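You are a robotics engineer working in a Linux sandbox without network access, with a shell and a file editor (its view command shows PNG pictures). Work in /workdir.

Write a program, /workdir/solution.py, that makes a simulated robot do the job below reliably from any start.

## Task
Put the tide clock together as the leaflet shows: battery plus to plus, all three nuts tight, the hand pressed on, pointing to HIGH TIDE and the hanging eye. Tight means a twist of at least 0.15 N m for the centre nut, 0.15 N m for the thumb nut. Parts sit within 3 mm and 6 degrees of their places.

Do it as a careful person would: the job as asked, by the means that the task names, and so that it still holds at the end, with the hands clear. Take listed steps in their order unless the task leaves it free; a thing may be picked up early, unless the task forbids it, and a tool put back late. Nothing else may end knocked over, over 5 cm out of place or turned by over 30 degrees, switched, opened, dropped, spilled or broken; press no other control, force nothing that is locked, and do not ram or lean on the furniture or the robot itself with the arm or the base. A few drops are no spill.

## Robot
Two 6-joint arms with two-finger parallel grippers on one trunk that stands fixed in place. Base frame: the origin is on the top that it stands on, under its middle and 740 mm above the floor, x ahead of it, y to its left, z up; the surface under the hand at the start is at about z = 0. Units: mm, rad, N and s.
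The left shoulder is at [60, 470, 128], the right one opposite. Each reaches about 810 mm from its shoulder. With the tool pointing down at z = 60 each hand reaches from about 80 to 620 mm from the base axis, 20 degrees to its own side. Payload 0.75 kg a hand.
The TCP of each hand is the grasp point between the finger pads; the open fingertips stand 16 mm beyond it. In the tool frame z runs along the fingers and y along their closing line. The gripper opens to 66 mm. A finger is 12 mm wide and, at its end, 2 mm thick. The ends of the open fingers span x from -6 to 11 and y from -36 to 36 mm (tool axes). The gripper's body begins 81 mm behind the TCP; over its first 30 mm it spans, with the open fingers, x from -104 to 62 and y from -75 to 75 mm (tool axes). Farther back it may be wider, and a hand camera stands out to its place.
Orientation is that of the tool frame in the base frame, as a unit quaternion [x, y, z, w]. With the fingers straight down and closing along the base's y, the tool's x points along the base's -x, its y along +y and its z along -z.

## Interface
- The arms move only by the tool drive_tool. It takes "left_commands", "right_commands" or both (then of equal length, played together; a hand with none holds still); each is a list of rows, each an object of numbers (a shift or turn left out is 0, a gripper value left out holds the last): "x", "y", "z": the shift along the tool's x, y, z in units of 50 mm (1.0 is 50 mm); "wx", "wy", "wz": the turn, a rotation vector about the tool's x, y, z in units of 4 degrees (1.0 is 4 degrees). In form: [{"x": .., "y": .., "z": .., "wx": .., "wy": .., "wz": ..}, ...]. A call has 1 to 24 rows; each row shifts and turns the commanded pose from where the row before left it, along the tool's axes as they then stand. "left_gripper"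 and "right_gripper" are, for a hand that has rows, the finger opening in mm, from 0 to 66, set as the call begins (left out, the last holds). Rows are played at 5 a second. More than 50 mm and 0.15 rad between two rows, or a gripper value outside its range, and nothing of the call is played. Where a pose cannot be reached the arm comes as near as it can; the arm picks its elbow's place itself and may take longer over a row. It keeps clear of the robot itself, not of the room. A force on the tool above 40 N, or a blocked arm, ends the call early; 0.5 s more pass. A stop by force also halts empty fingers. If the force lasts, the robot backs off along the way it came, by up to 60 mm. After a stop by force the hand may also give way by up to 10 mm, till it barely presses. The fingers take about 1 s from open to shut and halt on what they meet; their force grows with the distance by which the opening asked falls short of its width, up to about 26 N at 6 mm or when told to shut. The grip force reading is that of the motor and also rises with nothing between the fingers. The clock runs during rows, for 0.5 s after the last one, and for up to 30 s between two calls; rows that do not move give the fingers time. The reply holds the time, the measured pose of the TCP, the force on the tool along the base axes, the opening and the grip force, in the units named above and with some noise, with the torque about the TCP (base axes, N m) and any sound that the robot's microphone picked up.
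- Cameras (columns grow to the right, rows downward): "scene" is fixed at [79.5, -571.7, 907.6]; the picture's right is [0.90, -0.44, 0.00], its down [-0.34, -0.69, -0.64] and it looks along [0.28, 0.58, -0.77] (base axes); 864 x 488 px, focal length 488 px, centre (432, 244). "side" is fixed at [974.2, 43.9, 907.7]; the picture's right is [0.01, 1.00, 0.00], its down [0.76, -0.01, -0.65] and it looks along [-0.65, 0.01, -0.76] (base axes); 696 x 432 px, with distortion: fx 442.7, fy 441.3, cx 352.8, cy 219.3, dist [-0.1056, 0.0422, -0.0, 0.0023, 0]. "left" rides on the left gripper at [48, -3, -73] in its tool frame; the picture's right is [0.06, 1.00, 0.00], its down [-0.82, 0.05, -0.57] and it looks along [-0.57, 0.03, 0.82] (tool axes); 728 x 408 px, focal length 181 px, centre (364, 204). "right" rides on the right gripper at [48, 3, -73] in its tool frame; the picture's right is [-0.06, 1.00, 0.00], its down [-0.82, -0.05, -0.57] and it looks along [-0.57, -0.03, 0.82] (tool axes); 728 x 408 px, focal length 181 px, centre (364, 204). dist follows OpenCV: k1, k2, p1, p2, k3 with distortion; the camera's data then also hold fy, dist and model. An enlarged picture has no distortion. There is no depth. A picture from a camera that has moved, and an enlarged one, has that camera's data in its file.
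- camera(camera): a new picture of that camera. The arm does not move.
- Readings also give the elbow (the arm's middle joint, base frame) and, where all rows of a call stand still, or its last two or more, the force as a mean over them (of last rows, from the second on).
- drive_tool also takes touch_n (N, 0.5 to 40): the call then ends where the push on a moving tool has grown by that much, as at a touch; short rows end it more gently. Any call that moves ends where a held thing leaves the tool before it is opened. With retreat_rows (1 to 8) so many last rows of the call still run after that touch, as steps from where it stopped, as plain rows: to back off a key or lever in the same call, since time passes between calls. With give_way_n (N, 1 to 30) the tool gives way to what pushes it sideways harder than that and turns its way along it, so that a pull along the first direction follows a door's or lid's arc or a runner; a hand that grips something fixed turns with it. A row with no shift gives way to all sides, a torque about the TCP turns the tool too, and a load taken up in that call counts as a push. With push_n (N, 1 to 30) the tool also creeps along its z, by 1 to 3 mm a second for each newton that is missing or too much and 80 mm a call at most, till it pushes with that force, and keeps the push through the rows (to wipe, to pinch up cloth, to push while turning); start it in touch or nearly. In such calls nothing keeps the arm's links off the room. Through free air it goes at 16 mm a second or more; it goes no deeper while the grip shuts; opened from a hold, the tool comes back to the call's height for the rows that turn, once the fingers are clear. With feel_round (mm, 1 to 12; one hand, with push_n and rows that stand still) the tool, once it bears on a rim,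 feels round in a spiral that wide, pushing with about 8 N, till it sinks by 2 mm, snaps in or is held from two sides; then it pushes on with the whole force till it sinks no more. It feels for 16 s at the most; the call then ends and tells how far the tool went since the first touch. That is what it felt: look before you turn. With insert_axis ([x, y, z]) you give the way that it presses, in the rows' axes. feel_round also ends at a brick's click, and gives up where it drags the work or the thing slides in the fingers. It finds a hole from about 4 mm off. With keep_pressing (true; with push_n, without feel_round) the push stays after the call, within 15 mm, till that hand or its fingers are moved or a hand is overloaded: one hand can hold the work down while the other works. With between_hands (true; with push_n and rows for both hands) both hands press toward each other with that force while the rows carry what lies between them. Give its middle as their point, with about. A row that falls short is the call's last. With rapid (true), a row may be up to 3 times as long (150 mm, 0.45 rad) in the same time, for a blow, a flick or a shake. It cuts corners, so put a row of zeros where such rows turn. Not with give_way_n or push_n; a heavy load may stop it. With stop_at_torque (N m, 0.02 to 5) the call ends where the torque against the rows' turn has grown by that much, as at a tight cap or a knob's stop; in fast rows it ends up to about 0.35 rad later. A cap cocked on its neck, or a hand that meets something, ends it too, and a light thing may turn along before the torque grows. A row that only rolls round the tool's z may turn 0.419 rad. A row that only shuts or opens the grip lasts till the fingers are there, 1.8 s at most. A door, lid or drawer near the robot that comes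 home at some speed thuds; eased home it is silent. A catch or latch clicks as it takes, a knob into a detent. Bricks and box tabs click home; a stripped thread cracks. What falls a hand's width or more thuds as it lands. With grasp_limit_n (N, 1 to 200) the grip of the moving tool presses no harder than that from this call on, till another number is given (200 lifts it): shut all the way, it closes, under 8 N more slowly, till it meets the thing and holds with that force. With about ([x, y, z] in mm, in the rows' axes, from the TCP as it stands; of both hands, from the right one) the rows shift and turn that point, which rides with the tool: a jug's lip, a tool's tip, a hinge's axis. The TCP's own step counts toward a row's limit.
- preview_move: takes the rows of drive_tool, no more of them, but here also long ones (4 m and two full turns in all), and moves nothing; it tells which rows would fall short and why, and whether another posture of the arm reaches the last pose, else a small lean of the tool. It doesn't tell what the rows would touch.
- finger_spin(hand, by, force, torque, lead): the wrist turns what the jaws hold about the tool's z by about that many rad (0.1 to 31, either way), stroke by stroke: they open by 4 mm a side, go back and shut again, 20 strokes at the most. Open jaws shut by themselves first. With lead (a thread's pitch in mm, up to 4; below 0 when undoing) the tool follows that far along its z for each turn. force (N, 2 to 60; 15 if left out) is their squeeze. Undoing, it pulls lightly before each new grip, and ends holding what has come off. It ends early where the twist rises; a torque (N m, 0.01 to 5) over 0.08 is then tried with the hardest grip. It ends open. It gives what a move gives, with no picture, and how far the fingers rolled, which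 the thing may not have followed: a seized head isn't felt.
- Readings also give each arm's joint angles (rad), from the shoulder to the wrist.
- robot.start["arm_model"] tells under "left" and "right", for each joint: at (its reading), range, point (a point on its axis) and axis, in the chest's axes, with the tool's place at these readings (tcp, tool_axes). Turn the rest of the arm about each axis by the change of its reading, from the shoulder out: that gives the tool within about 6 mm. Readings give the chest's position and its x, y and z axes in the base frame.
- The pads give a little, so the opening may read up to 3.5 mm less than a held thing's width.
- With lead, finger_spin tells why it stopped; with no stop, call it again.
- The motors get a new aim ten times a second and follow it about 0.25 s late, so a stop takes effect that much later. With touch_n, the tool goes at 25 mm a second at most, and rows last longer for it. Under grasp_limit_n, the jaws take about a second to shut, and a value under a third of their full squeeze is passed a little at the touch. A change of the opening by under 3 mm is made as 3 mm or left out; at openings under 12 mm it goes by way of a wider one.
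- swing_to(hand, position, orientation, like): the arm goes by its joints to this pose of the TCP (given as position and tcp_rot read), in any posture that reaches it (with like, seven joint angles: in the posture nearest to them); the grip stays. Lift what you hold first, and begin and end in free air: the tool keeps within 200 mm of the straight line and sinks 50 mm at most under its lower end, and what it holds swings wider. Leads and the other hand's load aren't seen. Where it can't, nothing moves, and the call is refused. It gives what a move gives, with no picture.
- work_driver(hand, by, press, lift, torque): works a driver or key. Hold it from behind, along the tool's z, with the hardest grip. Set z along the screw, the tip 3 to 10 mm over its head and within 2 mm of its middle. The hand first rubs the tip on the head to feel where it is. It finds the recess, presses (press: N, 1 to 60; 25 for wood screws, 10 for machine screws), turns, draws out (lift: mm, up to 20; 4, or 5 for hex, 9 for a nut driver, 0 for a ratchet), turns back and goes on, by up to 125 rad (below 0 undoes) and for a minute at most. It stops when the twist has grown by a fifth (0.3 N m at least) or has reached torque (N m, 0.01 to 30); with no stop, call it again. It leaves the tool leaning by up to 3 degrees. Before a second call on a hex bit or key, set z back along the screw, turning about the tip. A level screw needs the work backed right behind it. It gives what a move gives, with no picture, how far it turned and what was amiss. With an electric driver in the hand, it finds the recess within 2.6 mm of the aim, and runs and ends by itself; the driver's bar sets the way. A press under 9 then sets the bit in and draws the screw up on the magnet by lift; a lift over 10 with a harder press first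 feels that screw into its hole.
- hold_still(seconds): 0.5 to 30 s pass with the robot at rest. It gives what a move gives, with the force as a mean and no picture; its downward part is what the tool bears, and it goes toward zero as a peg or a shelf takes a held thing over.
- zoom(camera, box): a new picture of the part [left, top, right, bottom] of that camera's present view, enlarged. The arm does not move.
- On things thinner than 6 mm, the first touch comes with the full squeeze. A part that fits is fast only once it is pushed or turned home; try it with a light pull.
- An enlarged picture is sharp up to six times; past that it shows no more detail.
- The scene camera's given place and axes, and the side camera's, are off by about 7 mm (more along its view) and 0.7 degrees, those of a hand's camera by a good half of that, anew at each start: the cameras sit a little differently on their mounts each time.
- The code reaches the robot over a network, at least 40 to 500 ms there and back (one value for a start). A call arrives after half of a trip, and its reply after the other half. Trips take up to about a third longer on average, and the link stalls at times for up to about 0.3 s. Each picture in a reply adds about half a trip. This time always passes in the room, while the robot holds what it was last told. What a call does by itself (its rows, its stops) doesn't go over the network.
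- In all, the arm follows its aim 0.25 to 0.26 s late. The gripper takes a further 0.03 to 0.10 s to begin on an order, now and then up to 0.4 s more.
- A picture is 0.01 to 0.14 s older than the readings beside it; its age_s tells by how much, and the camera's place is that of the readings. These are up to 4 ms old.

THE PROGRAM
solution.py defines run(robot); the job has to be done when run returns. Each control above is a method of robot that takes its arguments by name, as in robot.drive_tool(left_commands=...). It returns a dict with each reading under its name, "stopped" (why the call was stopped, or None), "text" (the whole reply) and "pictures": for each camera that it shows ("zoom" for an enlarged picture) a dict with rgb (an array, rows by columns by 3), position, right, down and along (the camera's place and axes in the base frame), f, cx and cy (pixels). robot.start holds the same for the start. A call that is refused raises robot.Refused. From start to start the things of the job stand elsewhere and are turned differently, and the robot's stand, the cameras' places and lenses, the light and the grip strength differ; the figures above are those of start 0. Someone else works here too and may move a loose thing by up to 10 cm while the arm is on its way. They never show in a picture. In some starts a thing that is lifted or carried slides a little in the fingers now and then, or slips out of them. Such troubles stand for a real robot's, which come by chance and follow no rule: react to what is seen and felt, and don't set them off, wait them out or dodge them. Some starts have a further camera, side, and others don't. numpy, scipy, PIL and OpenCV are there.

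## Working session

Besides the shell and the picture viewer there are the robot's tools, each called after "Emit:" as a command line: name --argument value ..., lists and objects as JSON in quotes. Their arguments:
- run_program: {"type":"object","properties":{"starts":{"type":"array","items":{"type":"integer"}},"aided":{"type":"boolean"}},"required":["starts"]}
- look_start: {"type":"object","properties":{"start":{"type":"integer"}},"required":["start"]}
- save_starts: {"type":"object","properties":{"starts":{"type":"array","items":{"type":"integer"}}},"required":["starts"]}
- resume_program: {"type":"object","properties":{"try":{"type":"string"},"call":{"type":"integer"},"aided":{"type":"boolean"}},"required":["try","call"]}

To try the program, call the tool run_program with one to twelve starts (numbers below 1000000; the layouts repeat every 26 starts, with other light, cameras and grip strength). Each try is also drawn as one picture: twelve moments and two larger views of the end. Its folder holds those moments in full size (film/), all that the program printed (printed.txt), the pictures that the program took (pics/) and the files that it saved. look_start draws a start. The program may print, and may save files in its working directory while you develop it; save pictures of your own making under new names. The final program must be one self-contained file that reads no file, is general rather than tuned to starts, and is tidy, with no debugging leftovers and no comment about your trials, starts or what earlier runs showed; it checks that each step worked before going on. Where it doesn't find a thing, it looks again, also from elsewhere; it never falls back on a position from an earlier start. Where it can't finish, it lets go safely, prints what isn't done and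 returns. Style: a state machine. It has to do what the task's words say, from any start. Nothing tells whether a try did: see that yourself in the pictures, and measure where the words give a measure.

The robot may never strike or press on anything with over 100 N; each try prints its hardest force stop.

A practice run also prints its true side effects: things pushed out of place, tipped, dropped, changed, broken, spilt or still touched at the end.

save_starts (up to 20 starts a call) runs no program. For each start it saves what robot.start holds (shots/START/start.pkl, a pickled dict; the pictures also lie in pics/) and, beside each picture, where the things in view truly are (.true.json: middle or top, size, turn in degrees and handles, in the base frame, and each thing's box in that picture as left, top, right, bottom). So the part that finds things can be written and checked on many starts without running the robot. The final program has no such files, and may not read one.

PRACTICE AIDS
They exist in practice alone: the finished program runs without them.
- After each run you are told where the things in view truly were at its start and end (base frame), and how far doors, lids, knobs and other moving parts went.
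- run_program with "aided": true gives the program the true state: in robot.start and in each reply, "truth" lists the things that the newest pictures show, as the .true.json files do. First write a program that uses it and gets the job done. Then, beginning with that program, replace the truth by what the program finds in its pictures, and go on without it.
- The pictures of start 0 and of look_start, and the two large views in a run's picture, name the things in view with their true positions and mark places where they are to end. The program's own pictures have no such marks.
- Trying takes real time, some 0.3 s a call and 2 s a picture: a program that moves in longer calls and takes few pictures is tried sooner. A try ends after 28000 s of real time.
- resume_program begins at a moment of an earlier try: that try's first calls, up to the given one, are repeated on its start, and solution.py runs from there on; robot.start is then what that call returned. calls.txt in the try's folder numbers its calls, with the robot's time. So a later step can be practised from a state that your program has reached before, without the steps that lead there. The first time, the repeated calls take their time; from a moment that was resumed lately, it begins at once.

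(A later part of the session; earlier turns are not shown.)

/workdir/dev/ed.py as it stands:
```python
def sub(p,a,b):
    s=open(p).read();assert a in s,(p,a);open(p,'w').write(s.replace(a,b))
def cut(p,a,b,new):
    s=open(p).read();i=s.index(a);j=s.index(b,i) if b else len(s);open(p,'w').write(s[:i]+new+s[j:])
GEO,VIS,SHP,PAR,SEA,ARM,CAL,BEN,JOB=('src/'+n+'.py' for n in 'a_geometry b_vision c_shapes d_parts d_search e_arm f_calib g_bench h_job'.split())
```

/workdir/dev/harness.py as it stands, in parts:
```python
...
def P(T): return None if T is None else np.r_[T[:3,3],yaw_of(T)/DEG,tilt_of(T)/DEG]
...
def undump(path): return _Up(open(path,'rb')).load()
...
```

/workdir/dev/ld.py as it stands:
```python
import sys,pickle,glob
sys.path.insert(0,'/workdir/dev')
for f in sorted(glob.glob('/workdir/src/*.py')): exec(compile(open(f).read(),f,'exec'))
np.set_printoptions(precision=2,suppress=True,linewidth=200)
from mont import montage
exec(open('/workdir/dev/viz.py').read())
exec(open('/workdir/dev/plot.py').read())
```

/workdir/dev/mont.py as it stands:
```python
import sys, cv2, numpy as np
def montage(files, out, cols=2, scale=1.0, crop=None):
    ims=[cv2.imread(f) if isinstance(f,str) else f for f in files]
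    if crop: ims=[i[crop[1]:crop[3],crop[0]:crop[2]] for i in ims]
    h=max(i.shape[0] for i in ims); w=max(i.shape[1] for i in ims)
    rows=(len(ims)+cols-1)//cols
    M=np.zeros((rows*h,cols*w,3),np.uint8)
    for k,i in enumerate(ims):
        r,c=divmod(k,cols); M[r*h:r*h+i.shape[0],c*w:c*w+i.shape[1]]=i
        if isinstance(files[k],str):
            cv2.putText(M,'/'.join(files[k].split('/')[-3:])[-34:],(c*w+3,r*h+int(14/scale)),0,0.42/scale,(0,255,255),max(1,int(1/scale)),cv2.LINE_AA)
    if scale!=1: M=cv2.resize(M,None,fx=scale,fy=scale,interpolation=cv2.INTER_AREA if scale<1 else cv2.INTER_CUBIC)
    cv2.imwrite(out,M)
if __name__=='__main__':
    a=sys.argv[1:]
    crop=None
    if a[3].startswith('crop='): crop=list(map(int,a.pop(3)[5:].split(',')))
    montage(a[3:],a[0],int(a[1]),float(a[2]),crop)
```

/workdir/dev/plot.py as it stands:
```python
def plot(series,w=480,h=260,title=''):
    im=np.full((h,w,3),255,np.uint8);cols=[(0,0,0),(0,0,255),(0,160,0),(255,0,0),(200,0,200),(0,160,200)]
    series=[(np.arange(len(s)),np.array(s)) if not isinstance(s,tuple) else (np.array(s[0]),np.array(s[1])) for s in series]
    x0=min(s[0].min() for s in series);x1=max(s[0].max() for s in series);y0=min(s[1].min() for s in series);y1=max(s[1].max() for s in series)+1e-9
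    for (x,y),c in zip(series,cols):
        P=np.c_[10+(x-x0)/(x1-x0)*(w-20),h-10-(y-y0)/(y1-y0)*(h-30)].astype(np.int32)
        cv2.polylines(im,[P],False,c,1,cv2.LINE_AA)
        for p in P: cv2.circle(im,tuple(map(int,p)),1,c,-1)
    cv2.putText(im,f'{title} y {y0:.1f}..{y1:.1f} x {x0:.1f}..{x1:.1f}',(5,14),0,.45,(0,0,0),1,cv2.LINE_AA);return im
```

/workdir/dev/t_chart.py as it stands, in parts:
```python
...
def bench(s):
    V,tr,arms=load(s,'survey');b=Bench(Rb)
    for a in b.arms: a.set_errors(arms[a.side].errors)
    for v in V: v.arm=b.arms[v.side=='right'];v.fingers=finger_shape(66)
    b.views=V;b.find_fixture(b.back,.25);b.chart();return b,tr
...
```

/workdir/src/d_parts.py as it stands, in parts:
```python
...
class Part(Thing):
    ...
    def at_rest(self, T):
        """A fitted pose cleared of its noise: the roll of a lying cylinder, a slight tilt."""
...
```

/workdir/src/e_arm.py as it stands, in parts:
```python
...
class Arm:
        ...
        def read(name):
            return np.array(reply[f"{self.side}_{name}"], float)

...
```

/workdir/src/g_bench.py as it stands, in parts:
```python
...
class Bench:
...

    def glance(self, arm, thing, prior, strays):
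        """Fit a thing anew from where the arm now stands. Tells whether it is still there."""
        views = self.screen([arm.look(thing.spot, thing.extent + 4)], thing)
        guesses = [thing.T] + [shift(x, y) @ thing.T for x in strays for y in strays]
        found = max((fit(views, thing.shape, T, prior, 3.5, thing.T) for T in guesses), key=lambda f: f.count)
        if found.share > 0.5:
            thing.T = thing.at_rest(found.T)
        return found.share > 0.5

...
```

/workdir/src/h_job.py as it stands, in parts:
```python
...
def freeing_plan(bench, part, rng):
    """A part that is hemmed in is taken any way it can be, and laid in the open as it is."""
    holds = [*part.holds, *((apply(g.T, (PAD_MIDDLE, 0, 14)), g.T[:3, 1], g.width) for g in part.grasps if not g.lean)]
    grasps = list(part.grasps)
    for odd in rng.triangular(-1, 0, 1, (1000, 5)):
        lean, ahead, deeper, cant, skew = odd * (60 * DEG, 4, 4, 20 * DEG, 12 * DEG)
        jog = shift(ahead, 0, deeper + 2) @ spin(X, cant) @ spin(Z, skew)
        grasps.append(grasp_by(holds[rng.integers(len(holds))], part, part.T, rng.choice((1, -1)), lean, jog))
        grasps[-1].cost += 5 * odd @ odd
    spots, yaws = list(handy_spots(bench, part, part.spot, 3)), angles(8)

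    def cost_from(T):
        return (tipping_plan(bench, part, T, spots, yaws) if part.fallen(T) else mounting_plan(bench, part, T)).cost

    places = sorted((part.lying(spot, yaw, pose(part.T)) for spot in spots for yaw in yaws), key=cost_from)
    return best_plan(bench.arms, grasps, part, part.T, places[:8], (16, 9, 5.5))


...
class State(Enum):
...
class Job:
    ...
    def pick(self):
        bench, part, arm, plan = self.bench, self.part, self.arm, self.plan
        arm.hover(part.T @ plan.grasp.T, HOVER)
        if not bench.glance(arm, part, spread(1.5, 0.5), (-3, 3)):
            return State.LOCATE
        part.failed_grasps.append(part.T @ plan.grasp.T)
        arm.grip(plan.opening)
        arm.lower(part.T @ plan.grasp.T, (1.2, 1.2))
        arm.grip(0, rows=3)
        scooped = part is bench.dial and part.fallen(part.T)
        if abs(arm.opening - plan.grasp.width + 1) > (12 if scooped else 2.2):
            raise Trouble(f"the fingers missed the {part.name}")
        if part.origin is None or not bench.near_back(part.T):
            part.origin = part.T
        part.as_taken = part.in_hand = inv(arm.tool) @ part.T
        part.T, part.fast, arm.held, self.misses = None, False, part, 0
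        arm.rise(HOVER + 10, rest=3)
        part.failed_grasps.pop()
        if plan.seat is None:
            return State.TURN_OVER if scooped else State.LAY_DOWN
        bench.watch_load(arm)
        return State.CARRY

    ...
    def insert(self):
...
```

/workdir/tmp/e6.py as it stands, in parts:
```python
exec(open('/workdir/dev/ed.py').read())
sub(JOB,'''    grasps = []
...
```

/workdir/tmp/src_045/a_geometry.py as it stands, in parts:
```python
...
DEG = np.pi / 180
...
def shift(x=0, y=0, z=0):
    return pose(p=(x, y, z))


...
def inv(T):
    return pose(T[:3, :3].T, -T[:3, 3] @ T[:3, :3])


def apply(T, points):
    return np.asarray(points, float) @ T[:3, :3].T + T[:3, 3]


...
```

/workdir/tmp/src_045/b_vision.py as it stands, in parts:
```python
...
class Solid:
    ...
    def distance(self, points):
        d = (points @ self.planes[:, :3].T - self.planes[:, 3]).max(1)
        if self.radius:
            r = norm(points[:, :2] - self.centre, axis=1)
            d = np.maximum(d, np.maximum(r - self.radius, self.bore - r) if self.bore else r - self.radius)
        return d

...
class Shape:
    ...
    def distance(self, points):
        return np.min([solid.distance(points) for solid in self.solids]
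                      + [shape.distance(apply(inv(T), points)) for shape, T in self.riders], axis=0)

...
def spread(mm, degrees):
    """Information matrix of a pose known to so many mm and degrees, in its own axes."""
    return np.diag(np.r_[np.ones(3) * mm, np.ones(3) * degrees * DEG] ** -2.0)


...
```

View /workdir/tmp/m.png

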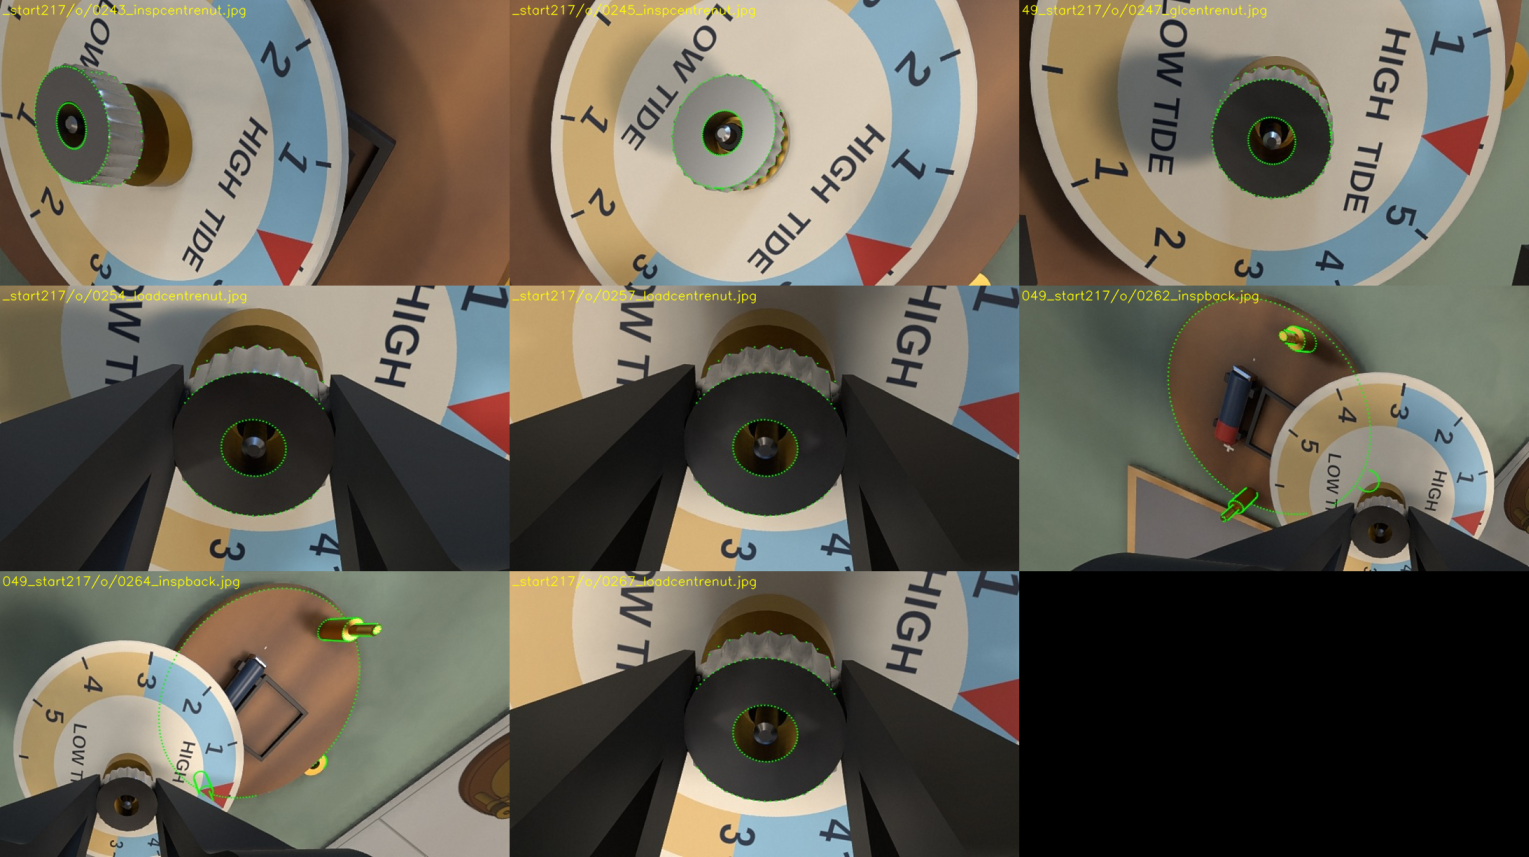

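```bash
cd /workdir; grep -n "=====\|TROUBLE\|X DROP\|inspect\|<\|plan" runs/049_start212/out.txt | sed 's/  */ /g' | cut -c1-180 | grep -A22 "X DROP"; python3 dev/mont.py tmp/m.png 2 0.9 $(ls runs/049_start212/o/*insphand* | tail -2) $(ls runs/049_start223/o/*insphand* | tail -2);  grep -n "TROUBLE\|X DROP\|inspect hand\|<\|plan hand\|glance hand\|load hand" runs/049_start223/out.txt | sed 's/  */ /g' | cut -c1-180 | grep -A70 "X DROP" | head -80
```

```text
272:[344 841] X DROP hand ALIGN 3 11 at [ 7.56 12.94 134.24 -1.2 1.79]
273:[346 844] TROUBLE the left arm was stopped: the held thing left the tool
274:[346 844] ===== RECOVER hand cpu 209
276:[347 846] ===== LOCATE_BACK hand cpu 209
277:[352 852] inspect back [296.4 103.15 0.16 -0.59 0. ] marks [0.83] [[303, 102, 35, -91]]
278:[352 852] ===== CHOOSE hand cpu 214
279:[352 852] ===== LOCATE hand cpu 214
280:[356 863] inspect hand None marks [0.29] [[327, 220, 5, 6]]
282:[362 900] inspect hand [317.02 214.82 6.22 16.02 91.18] marks [0.61] [[327, 220, 5, 6]]
283:[362 900] ===== CHECK hand cpu 252
284:[362 900] ===== PLAN_PICK hand cpu 252
285:[362 900] TROUBLE neither hand can get at the hand
286:[362 900] ===== RECOVER hand cpu 264
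287:[362 900] ===== LOCATE_BACK hand cpu 264
288:[366 925] inspect back [296.32 103.02 0.29 -0.58 0. ] marks [0.82] [[303, 102, 35, -91]]
289:[366 925] ===== CHOOSE hand cpu 269
290:[366 925] ===== LOCATE hand cpu 269
291:[370 936] inspect hand [316.95 215.04 6.51 16.52 90.02] marks [0.6] [[327, 220, 5, 6]]
292:[370 936] ===== CHECK hand cpu 304
293:[370 936] ===== PLAN_PICK hand cpu 304
294:[370 936] TROUBLE neither hand can get at the hand
295:[370 936] ===== RECOVER hand cpu 316
297:[373 970] ===== LOCATE_BACK hand cpu 316
195:[274 707] X DROP centre nut ALIGN 6 11 at [ 5. 5.04 124.42 132.91 1.07]
196:[276 710] TROUBLE the left arm was stopped: the held thing left the tool
261:[357 949] X DROP centre nut ALIGN 7 12 at [ 4.93 5.55 128.86 -151.76 1.08]
262:[359 952] TROUBLE the left arm was stopped: the held thing left the tool
436:[557 1445] inspect hand [435.86 185.79 0.37 3.08 0. ] marks [0.85] [[443, 180, 6, -88]]
439:[557 1445] plan hand direct 0.23 left lean 0 30 [301.82 105.19 61.27 0.04 0. ]
441:[559 1454] glance hand True 0.9 247 [ 0.4 -0.1 -0.25 0. 0. 0.03]
448:[567 1472] load hand 0.91 change [-0.61 0.34 0.51 -0.43 0.05 -0.32] vs plan [ 0.54 0.08 -1.21 0.6 -0.1 0.69] w 13.0
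450:[568 1475] X DROP hand CARRY 5 9 at [ 6.45 -5.56 121.75 0.02 0.44]
451:[570 1478] TROUBLE the left arm was stopped: the held thing left the tool
458:[580 1497] inspect hand None marks [0.29] [[442, 35, 5, 93]]
460:[586 1537] inspect hand [455.53 29.91 6.59 104.54 93.13] marks [0.63] [[442, 35, 5, 93]]
463:[586 1537] plan hand relay 18.04 left lean 0 26.4 [146. -77.8 7.51 9.64 93.13]
465:[588 1563] glance hand True 0.64 146 [ 0.08 -0.48 -1.1 -0.17 0.1 -0. ]
479:[609 1611] inspect hand [149.34 -78.41 6.63 10.37 89.96] marks [0.59] [[153, -75, 5, -1]]
482:[609 1611] plan hand relay 4.89 right lean 0 30 [ 145.78 -219.78 1.21 -125.02 9.96]
484:[611 1638] glance hand False 0.39 110 [0. 0. 0. 0. 0. 0.]
486:[616 1651] inspect hand [149.54 -78.5 6.91 11.41 89.2 ] marks [0.59] [[153, -75, 5, -1]]
489:[616 1651] plan hand relay 4.88 right lean 0 30 [ 145.8 -219.79 1.12 -124.03 9.2 ]
491:[618 1677] glance hand False 0.36 103 [0. 0. 0. 0. 0. 0.]
493:[623 1691] inspect hand [149.3 -78.38 6.32 11.38 89.37] marks [0.59] [[153, -75, 5, -1]]
496:[623 1691] plan hand relay 4.89 right lean 0 30 [ 145.8 -219.79 1.14 -124.17 9.37]
498:[625 1716] glance hand False 0.3 86 [0. 0. 0. 0. 0. 0.]
500:[630 1730] inspect hand [149.38 -78.29 6.28 10.49 89.48] marks [0.62] [[153, -75, 5, -1]]
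503:[630 1730] plan hand relay 4.82 right lean 0 30 [ 145.79 -219.79 1.15 -124.93 9.48]
505:[632 1745] glance hand False 0.36 102 [0. 0. 0. 0. 0. 0.]
507:[637 1759] inspect hand [149.32 -78.33 5.81 11.03 89.21] marks [0.6] [[153, -75, 5, -1]]
510:[637 1759] plan hand relay 4.84 right lean 0 30 [ 145.8 -219.79 1.12 -124.38 9.21]
512:[639 1782] glance hand False 0.37 105 [0. 0. 0. 0. 0. 0.]
514:[644 1796] inspect hand [149.39 -78.46 7.14 11.04 90.05] marks [0.63] [[153, -75, 5, -1]]
517:[644 1796] plan hand relay 4.97 right lean 0 30 [ 145.78 -219.78 1.22 -124.49 10.05]
519:[646 1810] glance hand False 0.35 100 [0. 0. 0. 0. 0. 0.]
521:[651 1823] inspect hand [149.35 -78.38 6.31 9.43 89.35] marks [0.6] [[153, -75, 5, -1]]
524:[651 1823] plan hand relay 4.69 right lean 0 30 [ 145.8 -219.79 1.14 -125.76 9.35]
526:[653 1844] glance hand False 0.39 112 [0. 0. 0. 0. 0. 0.]
528:[658 1858] inspect hand [149.56 -78.56 7.09 11.48 89.83] marks [0.59] [[153, -75, 5, -1]]
531:[658 1858] plan hand relay 4.97 right lean 0 30 [ 145.78 -219.78 1.19 -124.17 9.83]
533:[660 1878] glance hand False 0.37 106 [0. 0. 0. 0. 0. 0.]
535:[665 1891] inspect hand [149.61 -78.44 6.68 11.08 89.86] marks [0.6] [[153, -75, 5, -1]]
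538:[665 1891] plan hand relay 4.94 right lean 0 30 [ 145.78 -219.78 1.2 -124.48 9.86]
540:[667 1910] glance hand False 0.34 98 [0. 0. 0. 0. 0. 0.]
542:[672 1923] inspect hand [149.41 -78.44 6.56 9.86 90.47] marks [0.62] [[153, -75, 5, -1]]
545:[672 1923] plan hand relay 4.92 right lean 0 30 [ 145.77 -219.77 1.27 -125.51 10.47]
547:[674 1935] glance hand False 0.4 115 [0. 0. 0. 0. 0. 0.]
549:[679 1948] inspect hand [149.5 -78.49 6.33 11.34 89.25] marks [0.57] [[153, -75, 5, -1]]
552:[679 1948] plan hand relay 4.87 right lean 0 30 [ 145.8 -219.79 1.13 -124.19 9.25]
554:[681 1967] glance hand False 0.33 95 [0. 0. 0. 0. 0. 0.]
556:[686 1980] inspect hand [149.35 -78.41 6.37 10.65 90.55] marks [0.63] [[153, -75, 5, -1]]
559:[686 1980] plan hand relay 5.01 right lean 0 30 [ 145.76 -219.77 1.28 -124.86 10.55]
561:[688 1992] glance hand False 0.38 108 [0. 0. 0. 0. 0. 0.]
563:[693 2005] inspect hand [149.46 -78.53 7.01 10.2 90.16] marks [0.62] [[153, -75, 5, -1]]
566:[693 2005] plan hand relay 4.91 right lean 0 30 [ 145.77 -219.78 1.23 -125.18 10.16]
568:[695 2017] glance hand False 0.39 112 [0. 0. 0. 0. 0. 0.]
570:[700 2031] inspect hand [149.52 -78.42 6.72 11.52 89.56] marks [0.59] [[153, -75, 5, -1]]
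573:[700 2031] plan hand relay 4.93 right lean 0 30 [ 145.79 -219.79 1.16 -124.13 9.56]
575:[702 2050] glance hand False 0.35 101 [0. 0. 0. 0. 0. 0.]
577:[707 2063] inspect hand [149.48 -78.39 6.47 11.49 89.77] marks [0.59] [[153, -75, 5, -1]]
580:[707 2063] plan hand relay 4.96 right lean 0 30 [ 145.79 -219.78 1.19 -124.21 9.77]
```

View /workdir/tmp/m.png

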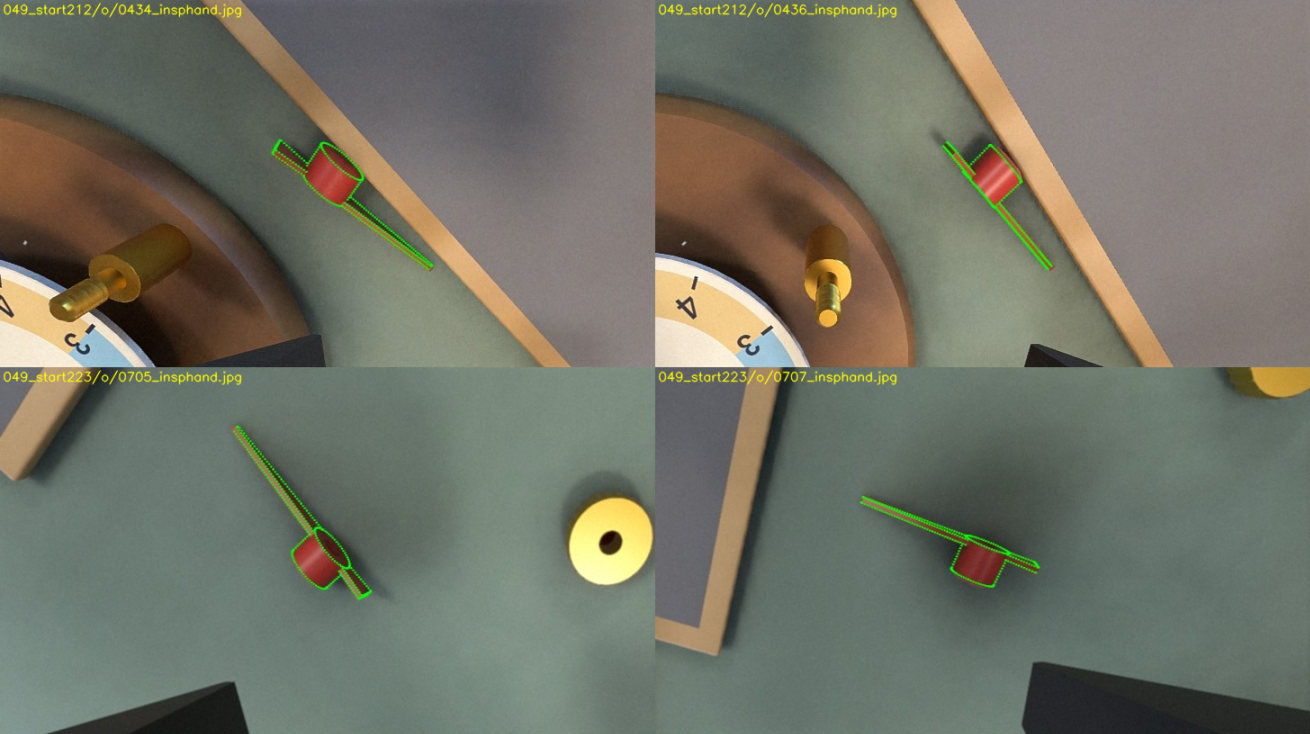

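```bash
cd /workdir; python3 dev/mont.py tmp/m.png 2 0.9 runs/049_start223/o/0{588,611,618,625}_gl*; cat src/b_vision.py | sed -n 1,283p
```

```text
# ------------------------------------------------------ fitting shapes to pictures

class Solid:
    """A convex body that hides edges: half spaces, a round wall, a bore."""

    def __init__(self, planes, centre=(0, 0), radius=None, bore=None):
        self.planes = np.array(planes, float)
        self.centre, self.radius, self.bore = np.array(centre, float), radius, bore

    def distance(self, points):
        d = (points @ self.planes[:, :3].T - self.planes[:, 3]).max(1)
        if self.radius:
            r = norm(points[:, :2] - self.centre, axis=1)
            d = np.maximum(d, np.maximum(r - self.radius, self.bore - r) if self.bore else r - self.radius)
        return d

    def _chord(self, start, way, radius):
        (x, y), (dx, dy) = (start[:, :2] - self.centre).T, way[:, :2].T
        a, b = dx * dx + dy * dy + 1e-12, x * dx + y * dy
        root = np.sqrt(np.maximum(b * b - a * (x * x + y * y - radius ** 2), 0))
        return (-b - root) / a, (-b + root) / a

    def hides(self, points, eye, skin=0.08):
        way, normals = eye - points, self.planes[:, :3]
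        room = self.planes[:, 3:] - skin - normals @ points.T
        rate = normals @ way.T
        t = room / np.where(np.abs(rate) < 1e-9, 1e-9, rate)
        enter = np.where(rate <= -1e-9, t, 0).max(0).clip(0)
        leave = np.where(rate > -1e-9, t, 1).min(0).clip(max=1)
        if self.radius:
            a, b = self._chord(points, way, self.radius - skin)
            enter, leave = np.maximum(enter, a), np.minimum(leave, b)
        hidden = leave > enter
        if self.bore:
            a, b = self._chord(points, way, self.bore + skin)
            hidden &= (enter < a) | (leave > b)
        return hidden


class Shape:
    """The edges of a part as sample points with tangents, its solids, and shapes mounted on it."""

    def __init__(self, spacing):
        self.spacing, self.solids, self.riders, self.loose = spacing, [], [], ()
        self.points, self.tangents = np.zeros((0, 3)), np.zeros((0, 3))
        self.flanks, self.traced = np.zeros((0, 4)), []

    def carry(self, riders, loose=()):
        """Riders that are loose may have shifted: they hide edges, but their own don't count."""
        self.riders, self.loose, self.traced = riders, loose, []

    @property
    def hull(self):
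        return np.concatenate([self.points, *(apply(T, shape.hull) for shape, T in self.riders)])

    def _steps(self, length):
        n = max(2, int(length / self.spacing))
        return (np.arange(n) + 0.5) / n

    def _add(self, points, tangents):
        self.points = np.r_[self.points, points]
        self.tangents = np.r_[self.tangents, tangents]

    def line(self, a, b):
        a, b = np.array(a, float), np.array(b, float)
        t = self._steps(norm(b - a))
        self._add(a + np.outer(t, b - a), np.tile(unit(b - a), (len(t), 1)))

    def outline(self, corners, z):
        for a, b in zip(corners, corners[1:]):
            self.line((*a, z), (*b, z))

    def rectangle(self, x0, x1, y0, y1, z):
        self.outline([(x0, y0), (x1, y0), (x1, y1), (x0, y1), (x0, y0)], z)

    def circle(self, radius, z, centre=(0, 0), arc=(0, 2 * np.pi)):
        a = arc[0] + (arc[1] - arc[0]) * self._steps(radius * (arc[1] - arc[0]))
        c, s = np.cos(a), np.sin(a)
        self._add(np.c_[centre[0] + radius * c, centre[1] + radius * s, 0 * a + z],
                  np.c_[-s, c, 0 * a])

    def flank(self, radius, z0, z1, centre=(0, 0)):
        """The two outlines of an upright cylinder, which follow the viewer."""
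        z = z0 + (z1 - z0) * self._steps(z1 - z0)
        for r in (radius, -radius):
            self.flanks = np.r_[self.flanks, np.c_[np.tile(centre, (len(z), 1)), z, 0 * z + r]]

    def cylinder(self, radius, z0, z1, centre=(0, 0), bore=None):
        self.solids.append(Solid([(0, 0, 1, z1), (0, 0, -1, -z0)], centre, radius, bore))

    def drum(self, radius, z0, z1, centre=(0, 0)):
        """A cylinder with all its edges."""
        self.cylinder(radius, z0, z1, centre)
        self.flank(radius, z0, z1, centre)
        for z in (z0, z1):
            self.circle(radius, z, centre)

    def box(self, x0, x1, y0, y1, z0, z1):
        self.solids.append(Solid(np.c_[np.r_[np.eye(3), -np.eye(3)], [x1, y1, z1, -x0, -y0, -z0]]))

    def prism(self, corners, z0, z1):
        """A plate with all its level edges; the corners go counter-clockwise."""
        corners = np.array([*corners, corners[0]], float)
        normals = unit(np.diff(corners, axis=0)[:, ::-1] * [1, -1])
        sides = [(*normal, 0, normal @ corner) for normal, corner in zip(normals, corners)]
        self.solids.append(Solid([(0, 0, 1, z1), (0, 0, -1, -z0), *sides]))
        for z in (z0, z1):
            self.outline(corners, z)

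    def distance(self, points):
        return np.min([solid.distance(points) for solid in self.solids]
                      + [shape.distance(apply(inv(T), points)) for shape, T in self.riders], axis=0)

    def hides(self, points, eye, skin=0.08, but=None):
        hidden = np.zeros(len(points), bool)
        for solid in self.solids:
            hidden |= solid.hides(points, eye, skin)
        for i, (shape, T) in enumerate(self.riders):
            if i != but:
                hidden |= shape.hides(apply(inv(T), points), apply(inv(T), eye), min(skin, -0.7))
        return hidden

    def seen_from(self, eye):
        """The points and tangents of the edges that an eye can see."""
        for earlier, edges in self.traced:
            if norm(eye - earlier) < 0.025 * norm(eye):
                return edges
        self.traced = [(eye, self._trace(eye))] + self.traced[:20]
        return self.traced[0][1]

    def _trace(self, eye):
        axis, r = self.flanks[:, :3], self.flanks[:, 3:]
        way = (eye - axis) * [1, 1, 0]
        sine = np.clip(r / (norm(way, axis=1, keepdims=True) + 1e-9), -1, 1)
        way = unit(way + 1e-9 * X)
        rims = axis + r * (way * sine + np.cross(Z, way) * np.sqrt(1 - sine ** 2))
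        rims = rims[np.abs(sine[:, 0]) < 0.8]
        points = np.r_[self.points, rims]
        tangents = np.r_[self.tangents, np.tile(Z, (len(rims), 1))]
        shown = ~self.hides(points, eye)
        points, tangents = points[shown], tangents[shown]
        for i, (shape, T) in enumerate(self.riders):
            if shape in self.loose:
                continue
            edges, along = shape.seen_from(apply(inv(T), eye))
            shown = ~self.hides(apply(T, edges), eye, but=i)
            points, tangents = np.r_[points, apply(T, edges)[shown]], np.r_[tangents, along[shown] @ T[:3, :3].T]
        return points, tangents


class View:
    """A picture, the pose of its camera, and the things that stand in its way."""

    def __init__(self, picture):
        self.rgb = np.ascontiguousarray(picture["rgb"], np.uint8)
        axes = np.array([picture[k] for k in ("right", "down", "along")], float).T
        self.T = pose(Rotation.from_matrix(axes).as_matrix(), picture["position"])
        self.f = float(picture["f"])
        self.centre = np.array([picture["cx"], picture["cy"]], float) - 0.5
        self.size = np.array(self.rgb.shape[1::-1])
        self.smooth, self.screens = None, []

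    def develop(self, gains):
        self.smooth = cv2.GaussianBlur(np.minimum(self.rgb * np.float32(gains), 255), (0, 0), 0.8)

    def project(self, points):
        c = apply(inv(self.T), points)
        return self.f * c[..., :2] / np.maximum(c[..., 2:], 1e-3) + self.centre

    def ray(self, pixels):
        d = (np.asarray(pixels, float) - self.centre) / self.f
        return unit(d @ self.T[:3, :2].T + self.T[:3, 2])

    def on_level(self, pixels, z):
        d = self.ray(pixels)
        return self.T[:3, 3] + d * (z - self.T[2, 3]) / np.minimum(d[..., 2:], -1e-3)

    def shows(self, points, border=3):
        uv = self.project(points)
        shown = np.all((uv > border) & (uv < self.size - 1 - border), axis=1)
        for shape, T, margin in self.screens:
            local = inv(T)
            shown &= ~shape.hides(apply(local, points), apply(local, self.T[:3, 3]), -margin)
        return shown

    def sample(self, pixels):
        grid = np.asarray(pixels, np.float32)
        flat = cv2.remap(self.smooth, grid.reshape(len(grid), -1, 2), None, cv2.INTER_LINEAR,
                         borderMode=cv2.BORDER_REPLICATE)
        return flat.reshape(*grid.shape[:-1], 3)

    def edge_strength(self, pixels, normals, reach):
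        """Contrast across the model's edge, at each pixel step along its normals."""
        along = normals[:, ::-1] * [1, -1]
        steps = np.arange(-reach - 2, reach + 3)[None, :, None, None]
        lanes = np.array([-1.5, 0, 1.5])[None, None, :, None]
        strip = self.sample(pixels[:, None, None] + steps * normals[:, None, None]
                            + lanes * along[:, None, None])
        mean = strip.mean(2)
        across = norm(mean[:, 2:] - mean[:, :-2], axis=2) / 2
        askew = norm(strip[:, 1:-1, 2] - strip[:, 1:-1, 0], axis=2) / 3
        return across, askew


class Fit:
    """A fitted pose and how firmly the picture holds it.

    Of the model's edge points it tells how many were found, their share of all,
    and their `balance`, which is low if only those of one direction were found.
    """

    def __init__(self, T, information=np.zeros((6, 6)), count=0, share=0.0, balance=0.0):
        self.T, self.information, self.count, self.share, self.balance = T, information, count, share, balance


def spread(mm, degrees):
    """Information matrix of a pose known to so many mm and degrees, in its own axes."""
    return np.diag(np.r_[np.ones(3) * mm, np.ones(3) * degrees * DEG] ** -2.0)


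def match_edges(view, shape, T, reach_mm):
    """For each visible model point, the picture's three best edges across it."""
    points, tangents = shape.seen_from(apply(inv(T), view.T[:3, 3]))
    shown = view.shows(apply(T, points))
    points, tangents = points[shown], tangents[shown]
    if len(points) < 8:
        return None
    uv = view.project(apply(T, points))
    normals = unit(view.project(apply(T, points + 0.01 * tangents)) - uv + 1e-12)[:, ::-1] * [1, -1]
    scale = view.f / np.median(apply(inv(view.T) @ T, points)[:, 2])
    reach = int(np.clip(reach_mm * scale, 3, 60))
    strength, askew = view.edge_strength(uv, normals, reach)
    before, here, after = strength[:, :-2], strength[:, 1:-1], strength[:, 2:]
    peak = (here >= before) & (here > after) & (here > 1.2) & (askew[:, 1:-1] < 0.5 * here + 0.3)
    offsets = np.arange(-reach, reach + 1) + (before - after) / (2 * (before - 2 * here + after) - 1e-6)
    order = np.argsort(-here * peak, axis=1)[:, :3]
    power = np.take_along_axis(here * peak, order, 1)
    offsets = np.where(power > 0, np.take_along_axis(offsets, order, 1), 0)
    weights = np.sqrt(power / (power[:, :1] + 1e-6)) * power / (power + 3)
    return points, normals, (uv * normals).sum(1)[:, None] + offsets, weights, scale


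def pixel_rates(view, T, points, normals):
    """How far each edge point moves across itself for a nudge of the part."""
    local = inv(view.T) @ T
    c = apply(local, points)
    g = np.c_[normals, -(normals * c[:, :2]).sum(1) / c[:, 2]] * view.f / c[:, 2:] @ local[:3, :3]
    return np.c_[g, np.cross(points, g)]


def balance(normals, found):
    """How evenly the edges found in one picture cover all directions, from 0 to 1."""
    scatter = normals[found].T @ normals[found] / max(found.sum(), 1)
    expected = (normals.T @ normals + np.eye(2)) / len(normals)
    evenness = np.linalg.eigvals(np.linalg.solve(expected, scatter)).real.min()
    return ramp(evenness, 0.3, 0.8) * ramp(np.linalg.eigvalsh(scatter)[0], 0.03, 0.08)


def fit(views, shape, guess, prior, reach=3.0, expected=None):
    """Pull a shape onto the edges in the views, narrowing the search from `reach` mm."""
    T, expected = guess, guess if expected is None else expected
    for stage in np.geomspace(reach, 0.3, 2 + int(1.6 * np.log2(reach / 0.3))):
        matches = [(v, *m) for v in views if (m := match_edges(v, shape, T, stage))]
        if not matches:
            return Fit(guess)
        for _ in range(4):
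            rates, misses, trust, hits = [], [], [], []
            for view, points, normals, places, weights, scale in matches:
                gaps = places - (view.project(apply(T, points)) * normals).sum(1)[:, None]
                width = max(0.4 * stage * scale, 0.7)
                votes = weights / (1 + (gaps / width) ** 2) ** 2
                best = np.arange(len(gaps)), votes.argmax(1)
                rates.append(pixel_rates(view, T, points, normals))
                misses.append(gaps[best])
                trust.append(votes[best] / (2 * width) ** 2)
                hits.append((weights[best] > 0.15) & (np.abs(gaps[best]) < 1.5 * width))
            J, r, w, found = (np.concatenate(a) for a in (rates, misses, trust, hits))
            information = J.T @ (J * w[:, None])
            T = nudge(T, np.linalg.solve(information + prior, J.T @ (w * r) + prior @ between(T, expected)))
    return Fit(T, information, int(found.sum()), found.mean(),
               max(balance(match[2], hit) for match, hit in zip(matches, hits)))
```

View /workdir/tmp/m.png

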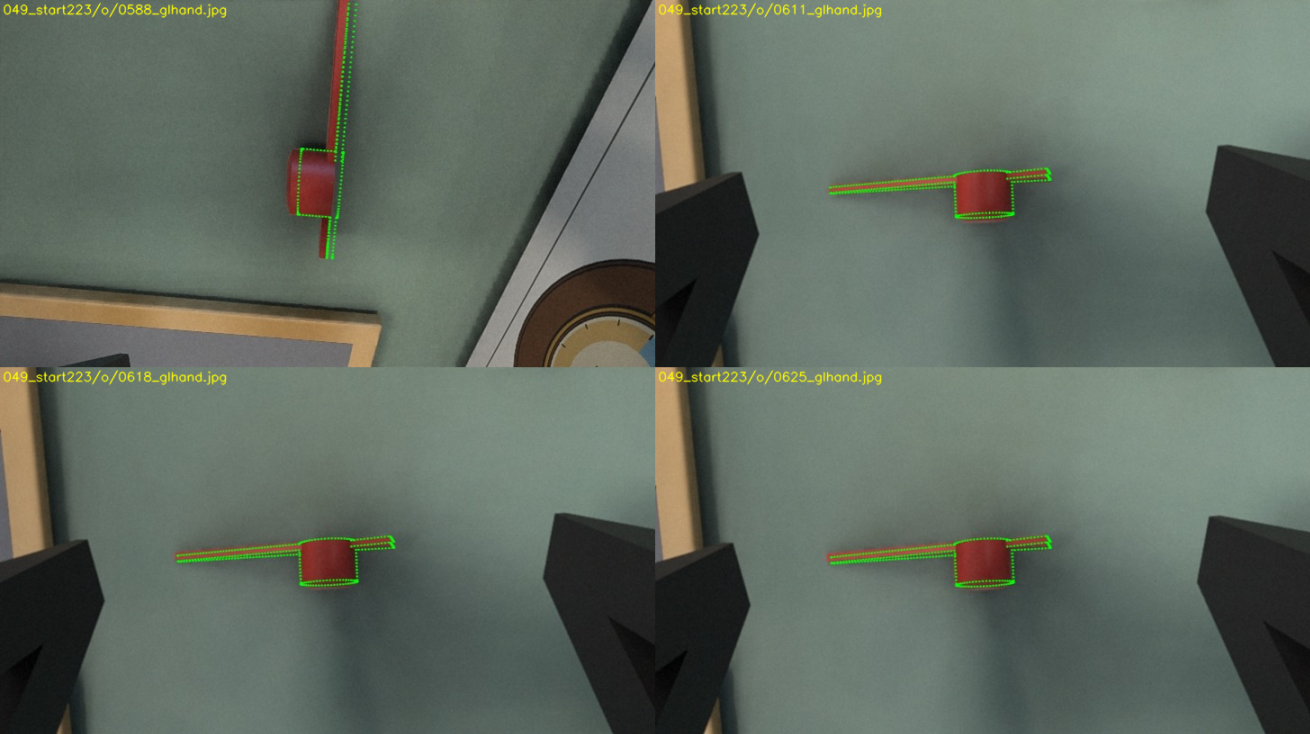

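```bash
cd /workdir; python3 - <<'E'
exec(open('dev/ed.py').read())
sub(JOB,"""        if not bench.glance(arm, part, spread(1.5, 0.5), (-3, 3)):
            return State.LOCATE
        part.failed_grasps.append(part.T @ plan.grasp.T)
""","""        least = max(0.5 - 0.1 * len(part.failed_grasps), 0.3)
        part.failed_grasps.append(part.T @ plan.grasp.T)
        if not bench.glance(arm, part, spread(1.5, 0.5), (-3, 3), least):
            return State.LOCATE
""")
sub(BEN,"def glance(self, arm, thing, prior, strays):","def glance(self, arm, thing, prior, strays, least=0.5):")
sub(BEN,"""        if found.share > 0.5:
            thing.T = thing.at_rest(found.T)
        return found.share > 0.5""","""        if found.share > least:
            thing.T = thing.at_rest(found.T)
        return found.share > least""")
sub(JOB,"odd * (60 * DEG, 4, 4, 20 * DEG, 12 * DEG)\n        jog = shift(ahead, 0, deeper + 2)","odd * (60 * DEG, 4, 8, 20 * DEG, 12 * DEG)\n        jog = shift(ahead, 0, deeper)")
E
cat > tmp/t3.py <<'E'
import sys; sys.path.insert(0,'dev')
exec(open('/workdir/dev/ld.py').read());exec(open('/workdir/dev/harness.py').read())
import time
job=undump('runs/049_start212/ck/362_PLAN_PICK_hand.pkl');b=job.bench;p=job.part
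print(P(p.T),[P(x.T) for x in b.boards], b.boards[0].shape.distance(apply(inv(b.boards[0].T)@p.T,p.shape.points)).min(), b.boards[1].shape.distance(apply(inv(b.boards[1].T)@p.T,p.shape.points)).min())
for seed in range(4):
    t=time.time();pl=freeing_plan(b,p,np.random.default_rng(seed))
    print(pl.cost,pl.arm and (pl.arm.side,pl.grasp.width,pl.opening,P(p.T@pl.grasp.T@shift(z=16)),P(pl.place)),time.time()-t)
E
python3 tmp/t3.py; cat dev/x_free.py; ls dev
```

```text
[317.02 214.82   6.22  16.02  91.18] [array([ 300.84, -163.79,   -0.  ,  177.31,    0.  ]), array([335.76, 361.59,  -0.  ,   0.24,   0.  ])] 241.65708734528482 1.2003199025387516
4.815405255627559 ('left', 10.4, 19.4, array([319.22, 220.08,  10.78, -74.37, 178.76]), array([498.19, 594.21,   7.45,  16.02,  91.18])) 6.5611412525177
5.625426571015268 ('left', 10.4, 26.4, array([315.81, 219.78,  10.06, 130.2 , 166.26]), array([ 512.6 ,  629.13,    7.45, -118.98,   91.18])) 6.898069143295288
4.130819244145823 ('left', 10.4, 26.4, array([318.97, 219.94,   8.95, -16.89, 174.86]), array([498.19, 594.21,   7.45,  16.02,  91.18])) 6.40943717956543
4.222275302573585 ('left', 10.4, 26.4, array([312.48, 219.07,   9.35,  74.12, 178.43]), array([ 497.81,  597.79,    7.45, -163.98,   91.18])) 6.212955713272095
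class _Odd:
    def __init__(s,k): s.r=np.random.default_rng(k);s.integers=s.r.integers;s.choice=s.r.choice
    def triangular(s,a,b,c,n):
        u=s.r.uniform(-1,1,n);return u/norm(u,axis=1,keepdims=True)*s.r.uniform(.7,1.1,(n[0],1))
def EXPERIMENT(job):
    b=job.bench
    while job.state is not State.CHOOSE: job.step()
    def flow(part,forced):
        job.part,job.state=part,State.LOCATE
        for _ in range(45):
            log('=====',job.state.name,part.name)
            if job.state is State.PICK:
                if forced:
                    job.plan=freeing_plan(b,part,_Odd(_H['r'].n));job.arm=job.plan.arm;forced-=1
                elif job.plan.seat is not None or part is not b.hand: return log('X ready',part.name,P(part.T))
                pl=job.plan;U=part.T@pl.grasp.T
                log('X plan',part.name,f'{pl.cost:.1f} w{pl.grasp.width} o{pl.opening} tooltilt {tilt_of(U@DOWN)/DEG:.0f} cant {np.arcsin(U[2,1])/DEG:.0f}',apply(pl.grasp.T,(3.4,0,16)),'from',P(part.T),'to',P(pl.place))
            job.step()
            if job.state is State.CHOOSE: job.state=State.LOCATE
            if job.state in(State.FINISH,State.END): return log('X GAVE UP')
    b.locate(b.hand)
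    if b.hand.fallen(b.hand.T): flow(b.hand,0)
    else:
        for i in (4,3,0,1): flow(b.parts[i],1+(i==4))
    for a in b.arms: a.park()
    job.state=State.END
c1.py
c2.py
c3.py
data.py
e1.py
e2.py
e3.py
e4.py
e5.py
e6.py
e7.py
e8.py
ed.py
explib.py
harness.py
hooks.py
kin0.py
lay.py
ld.py
m2.py
m3.py
m4.py
m_back.py
m_fing.py
m_parts.py
mont.py
off.py
plot.py
s_sink.py
showtruth.py
t_18.py
t_18b.py
t_all.py
t_close.py
t_det.py
t_fing.py
t_fing2.py
t_fing3.py
t_fing4.py
t_fing5.py
t_fing6.py
t_fix.py
t_flip.py
t_k.py
t_k2.py
t_load.py
t_load2.py
t_mc.py
t_mc2.py
t_mos.py
t_mov.py
t_nut.py
t_nut2.py
t_peg.py
t_plan.py
t_tip.py
t_track.py
t_track2.py
t_under.py
viz.py
x1.py
x2.py
x3.py
x4.py
x_drop.py
x_drop2.py
x_free.py
```

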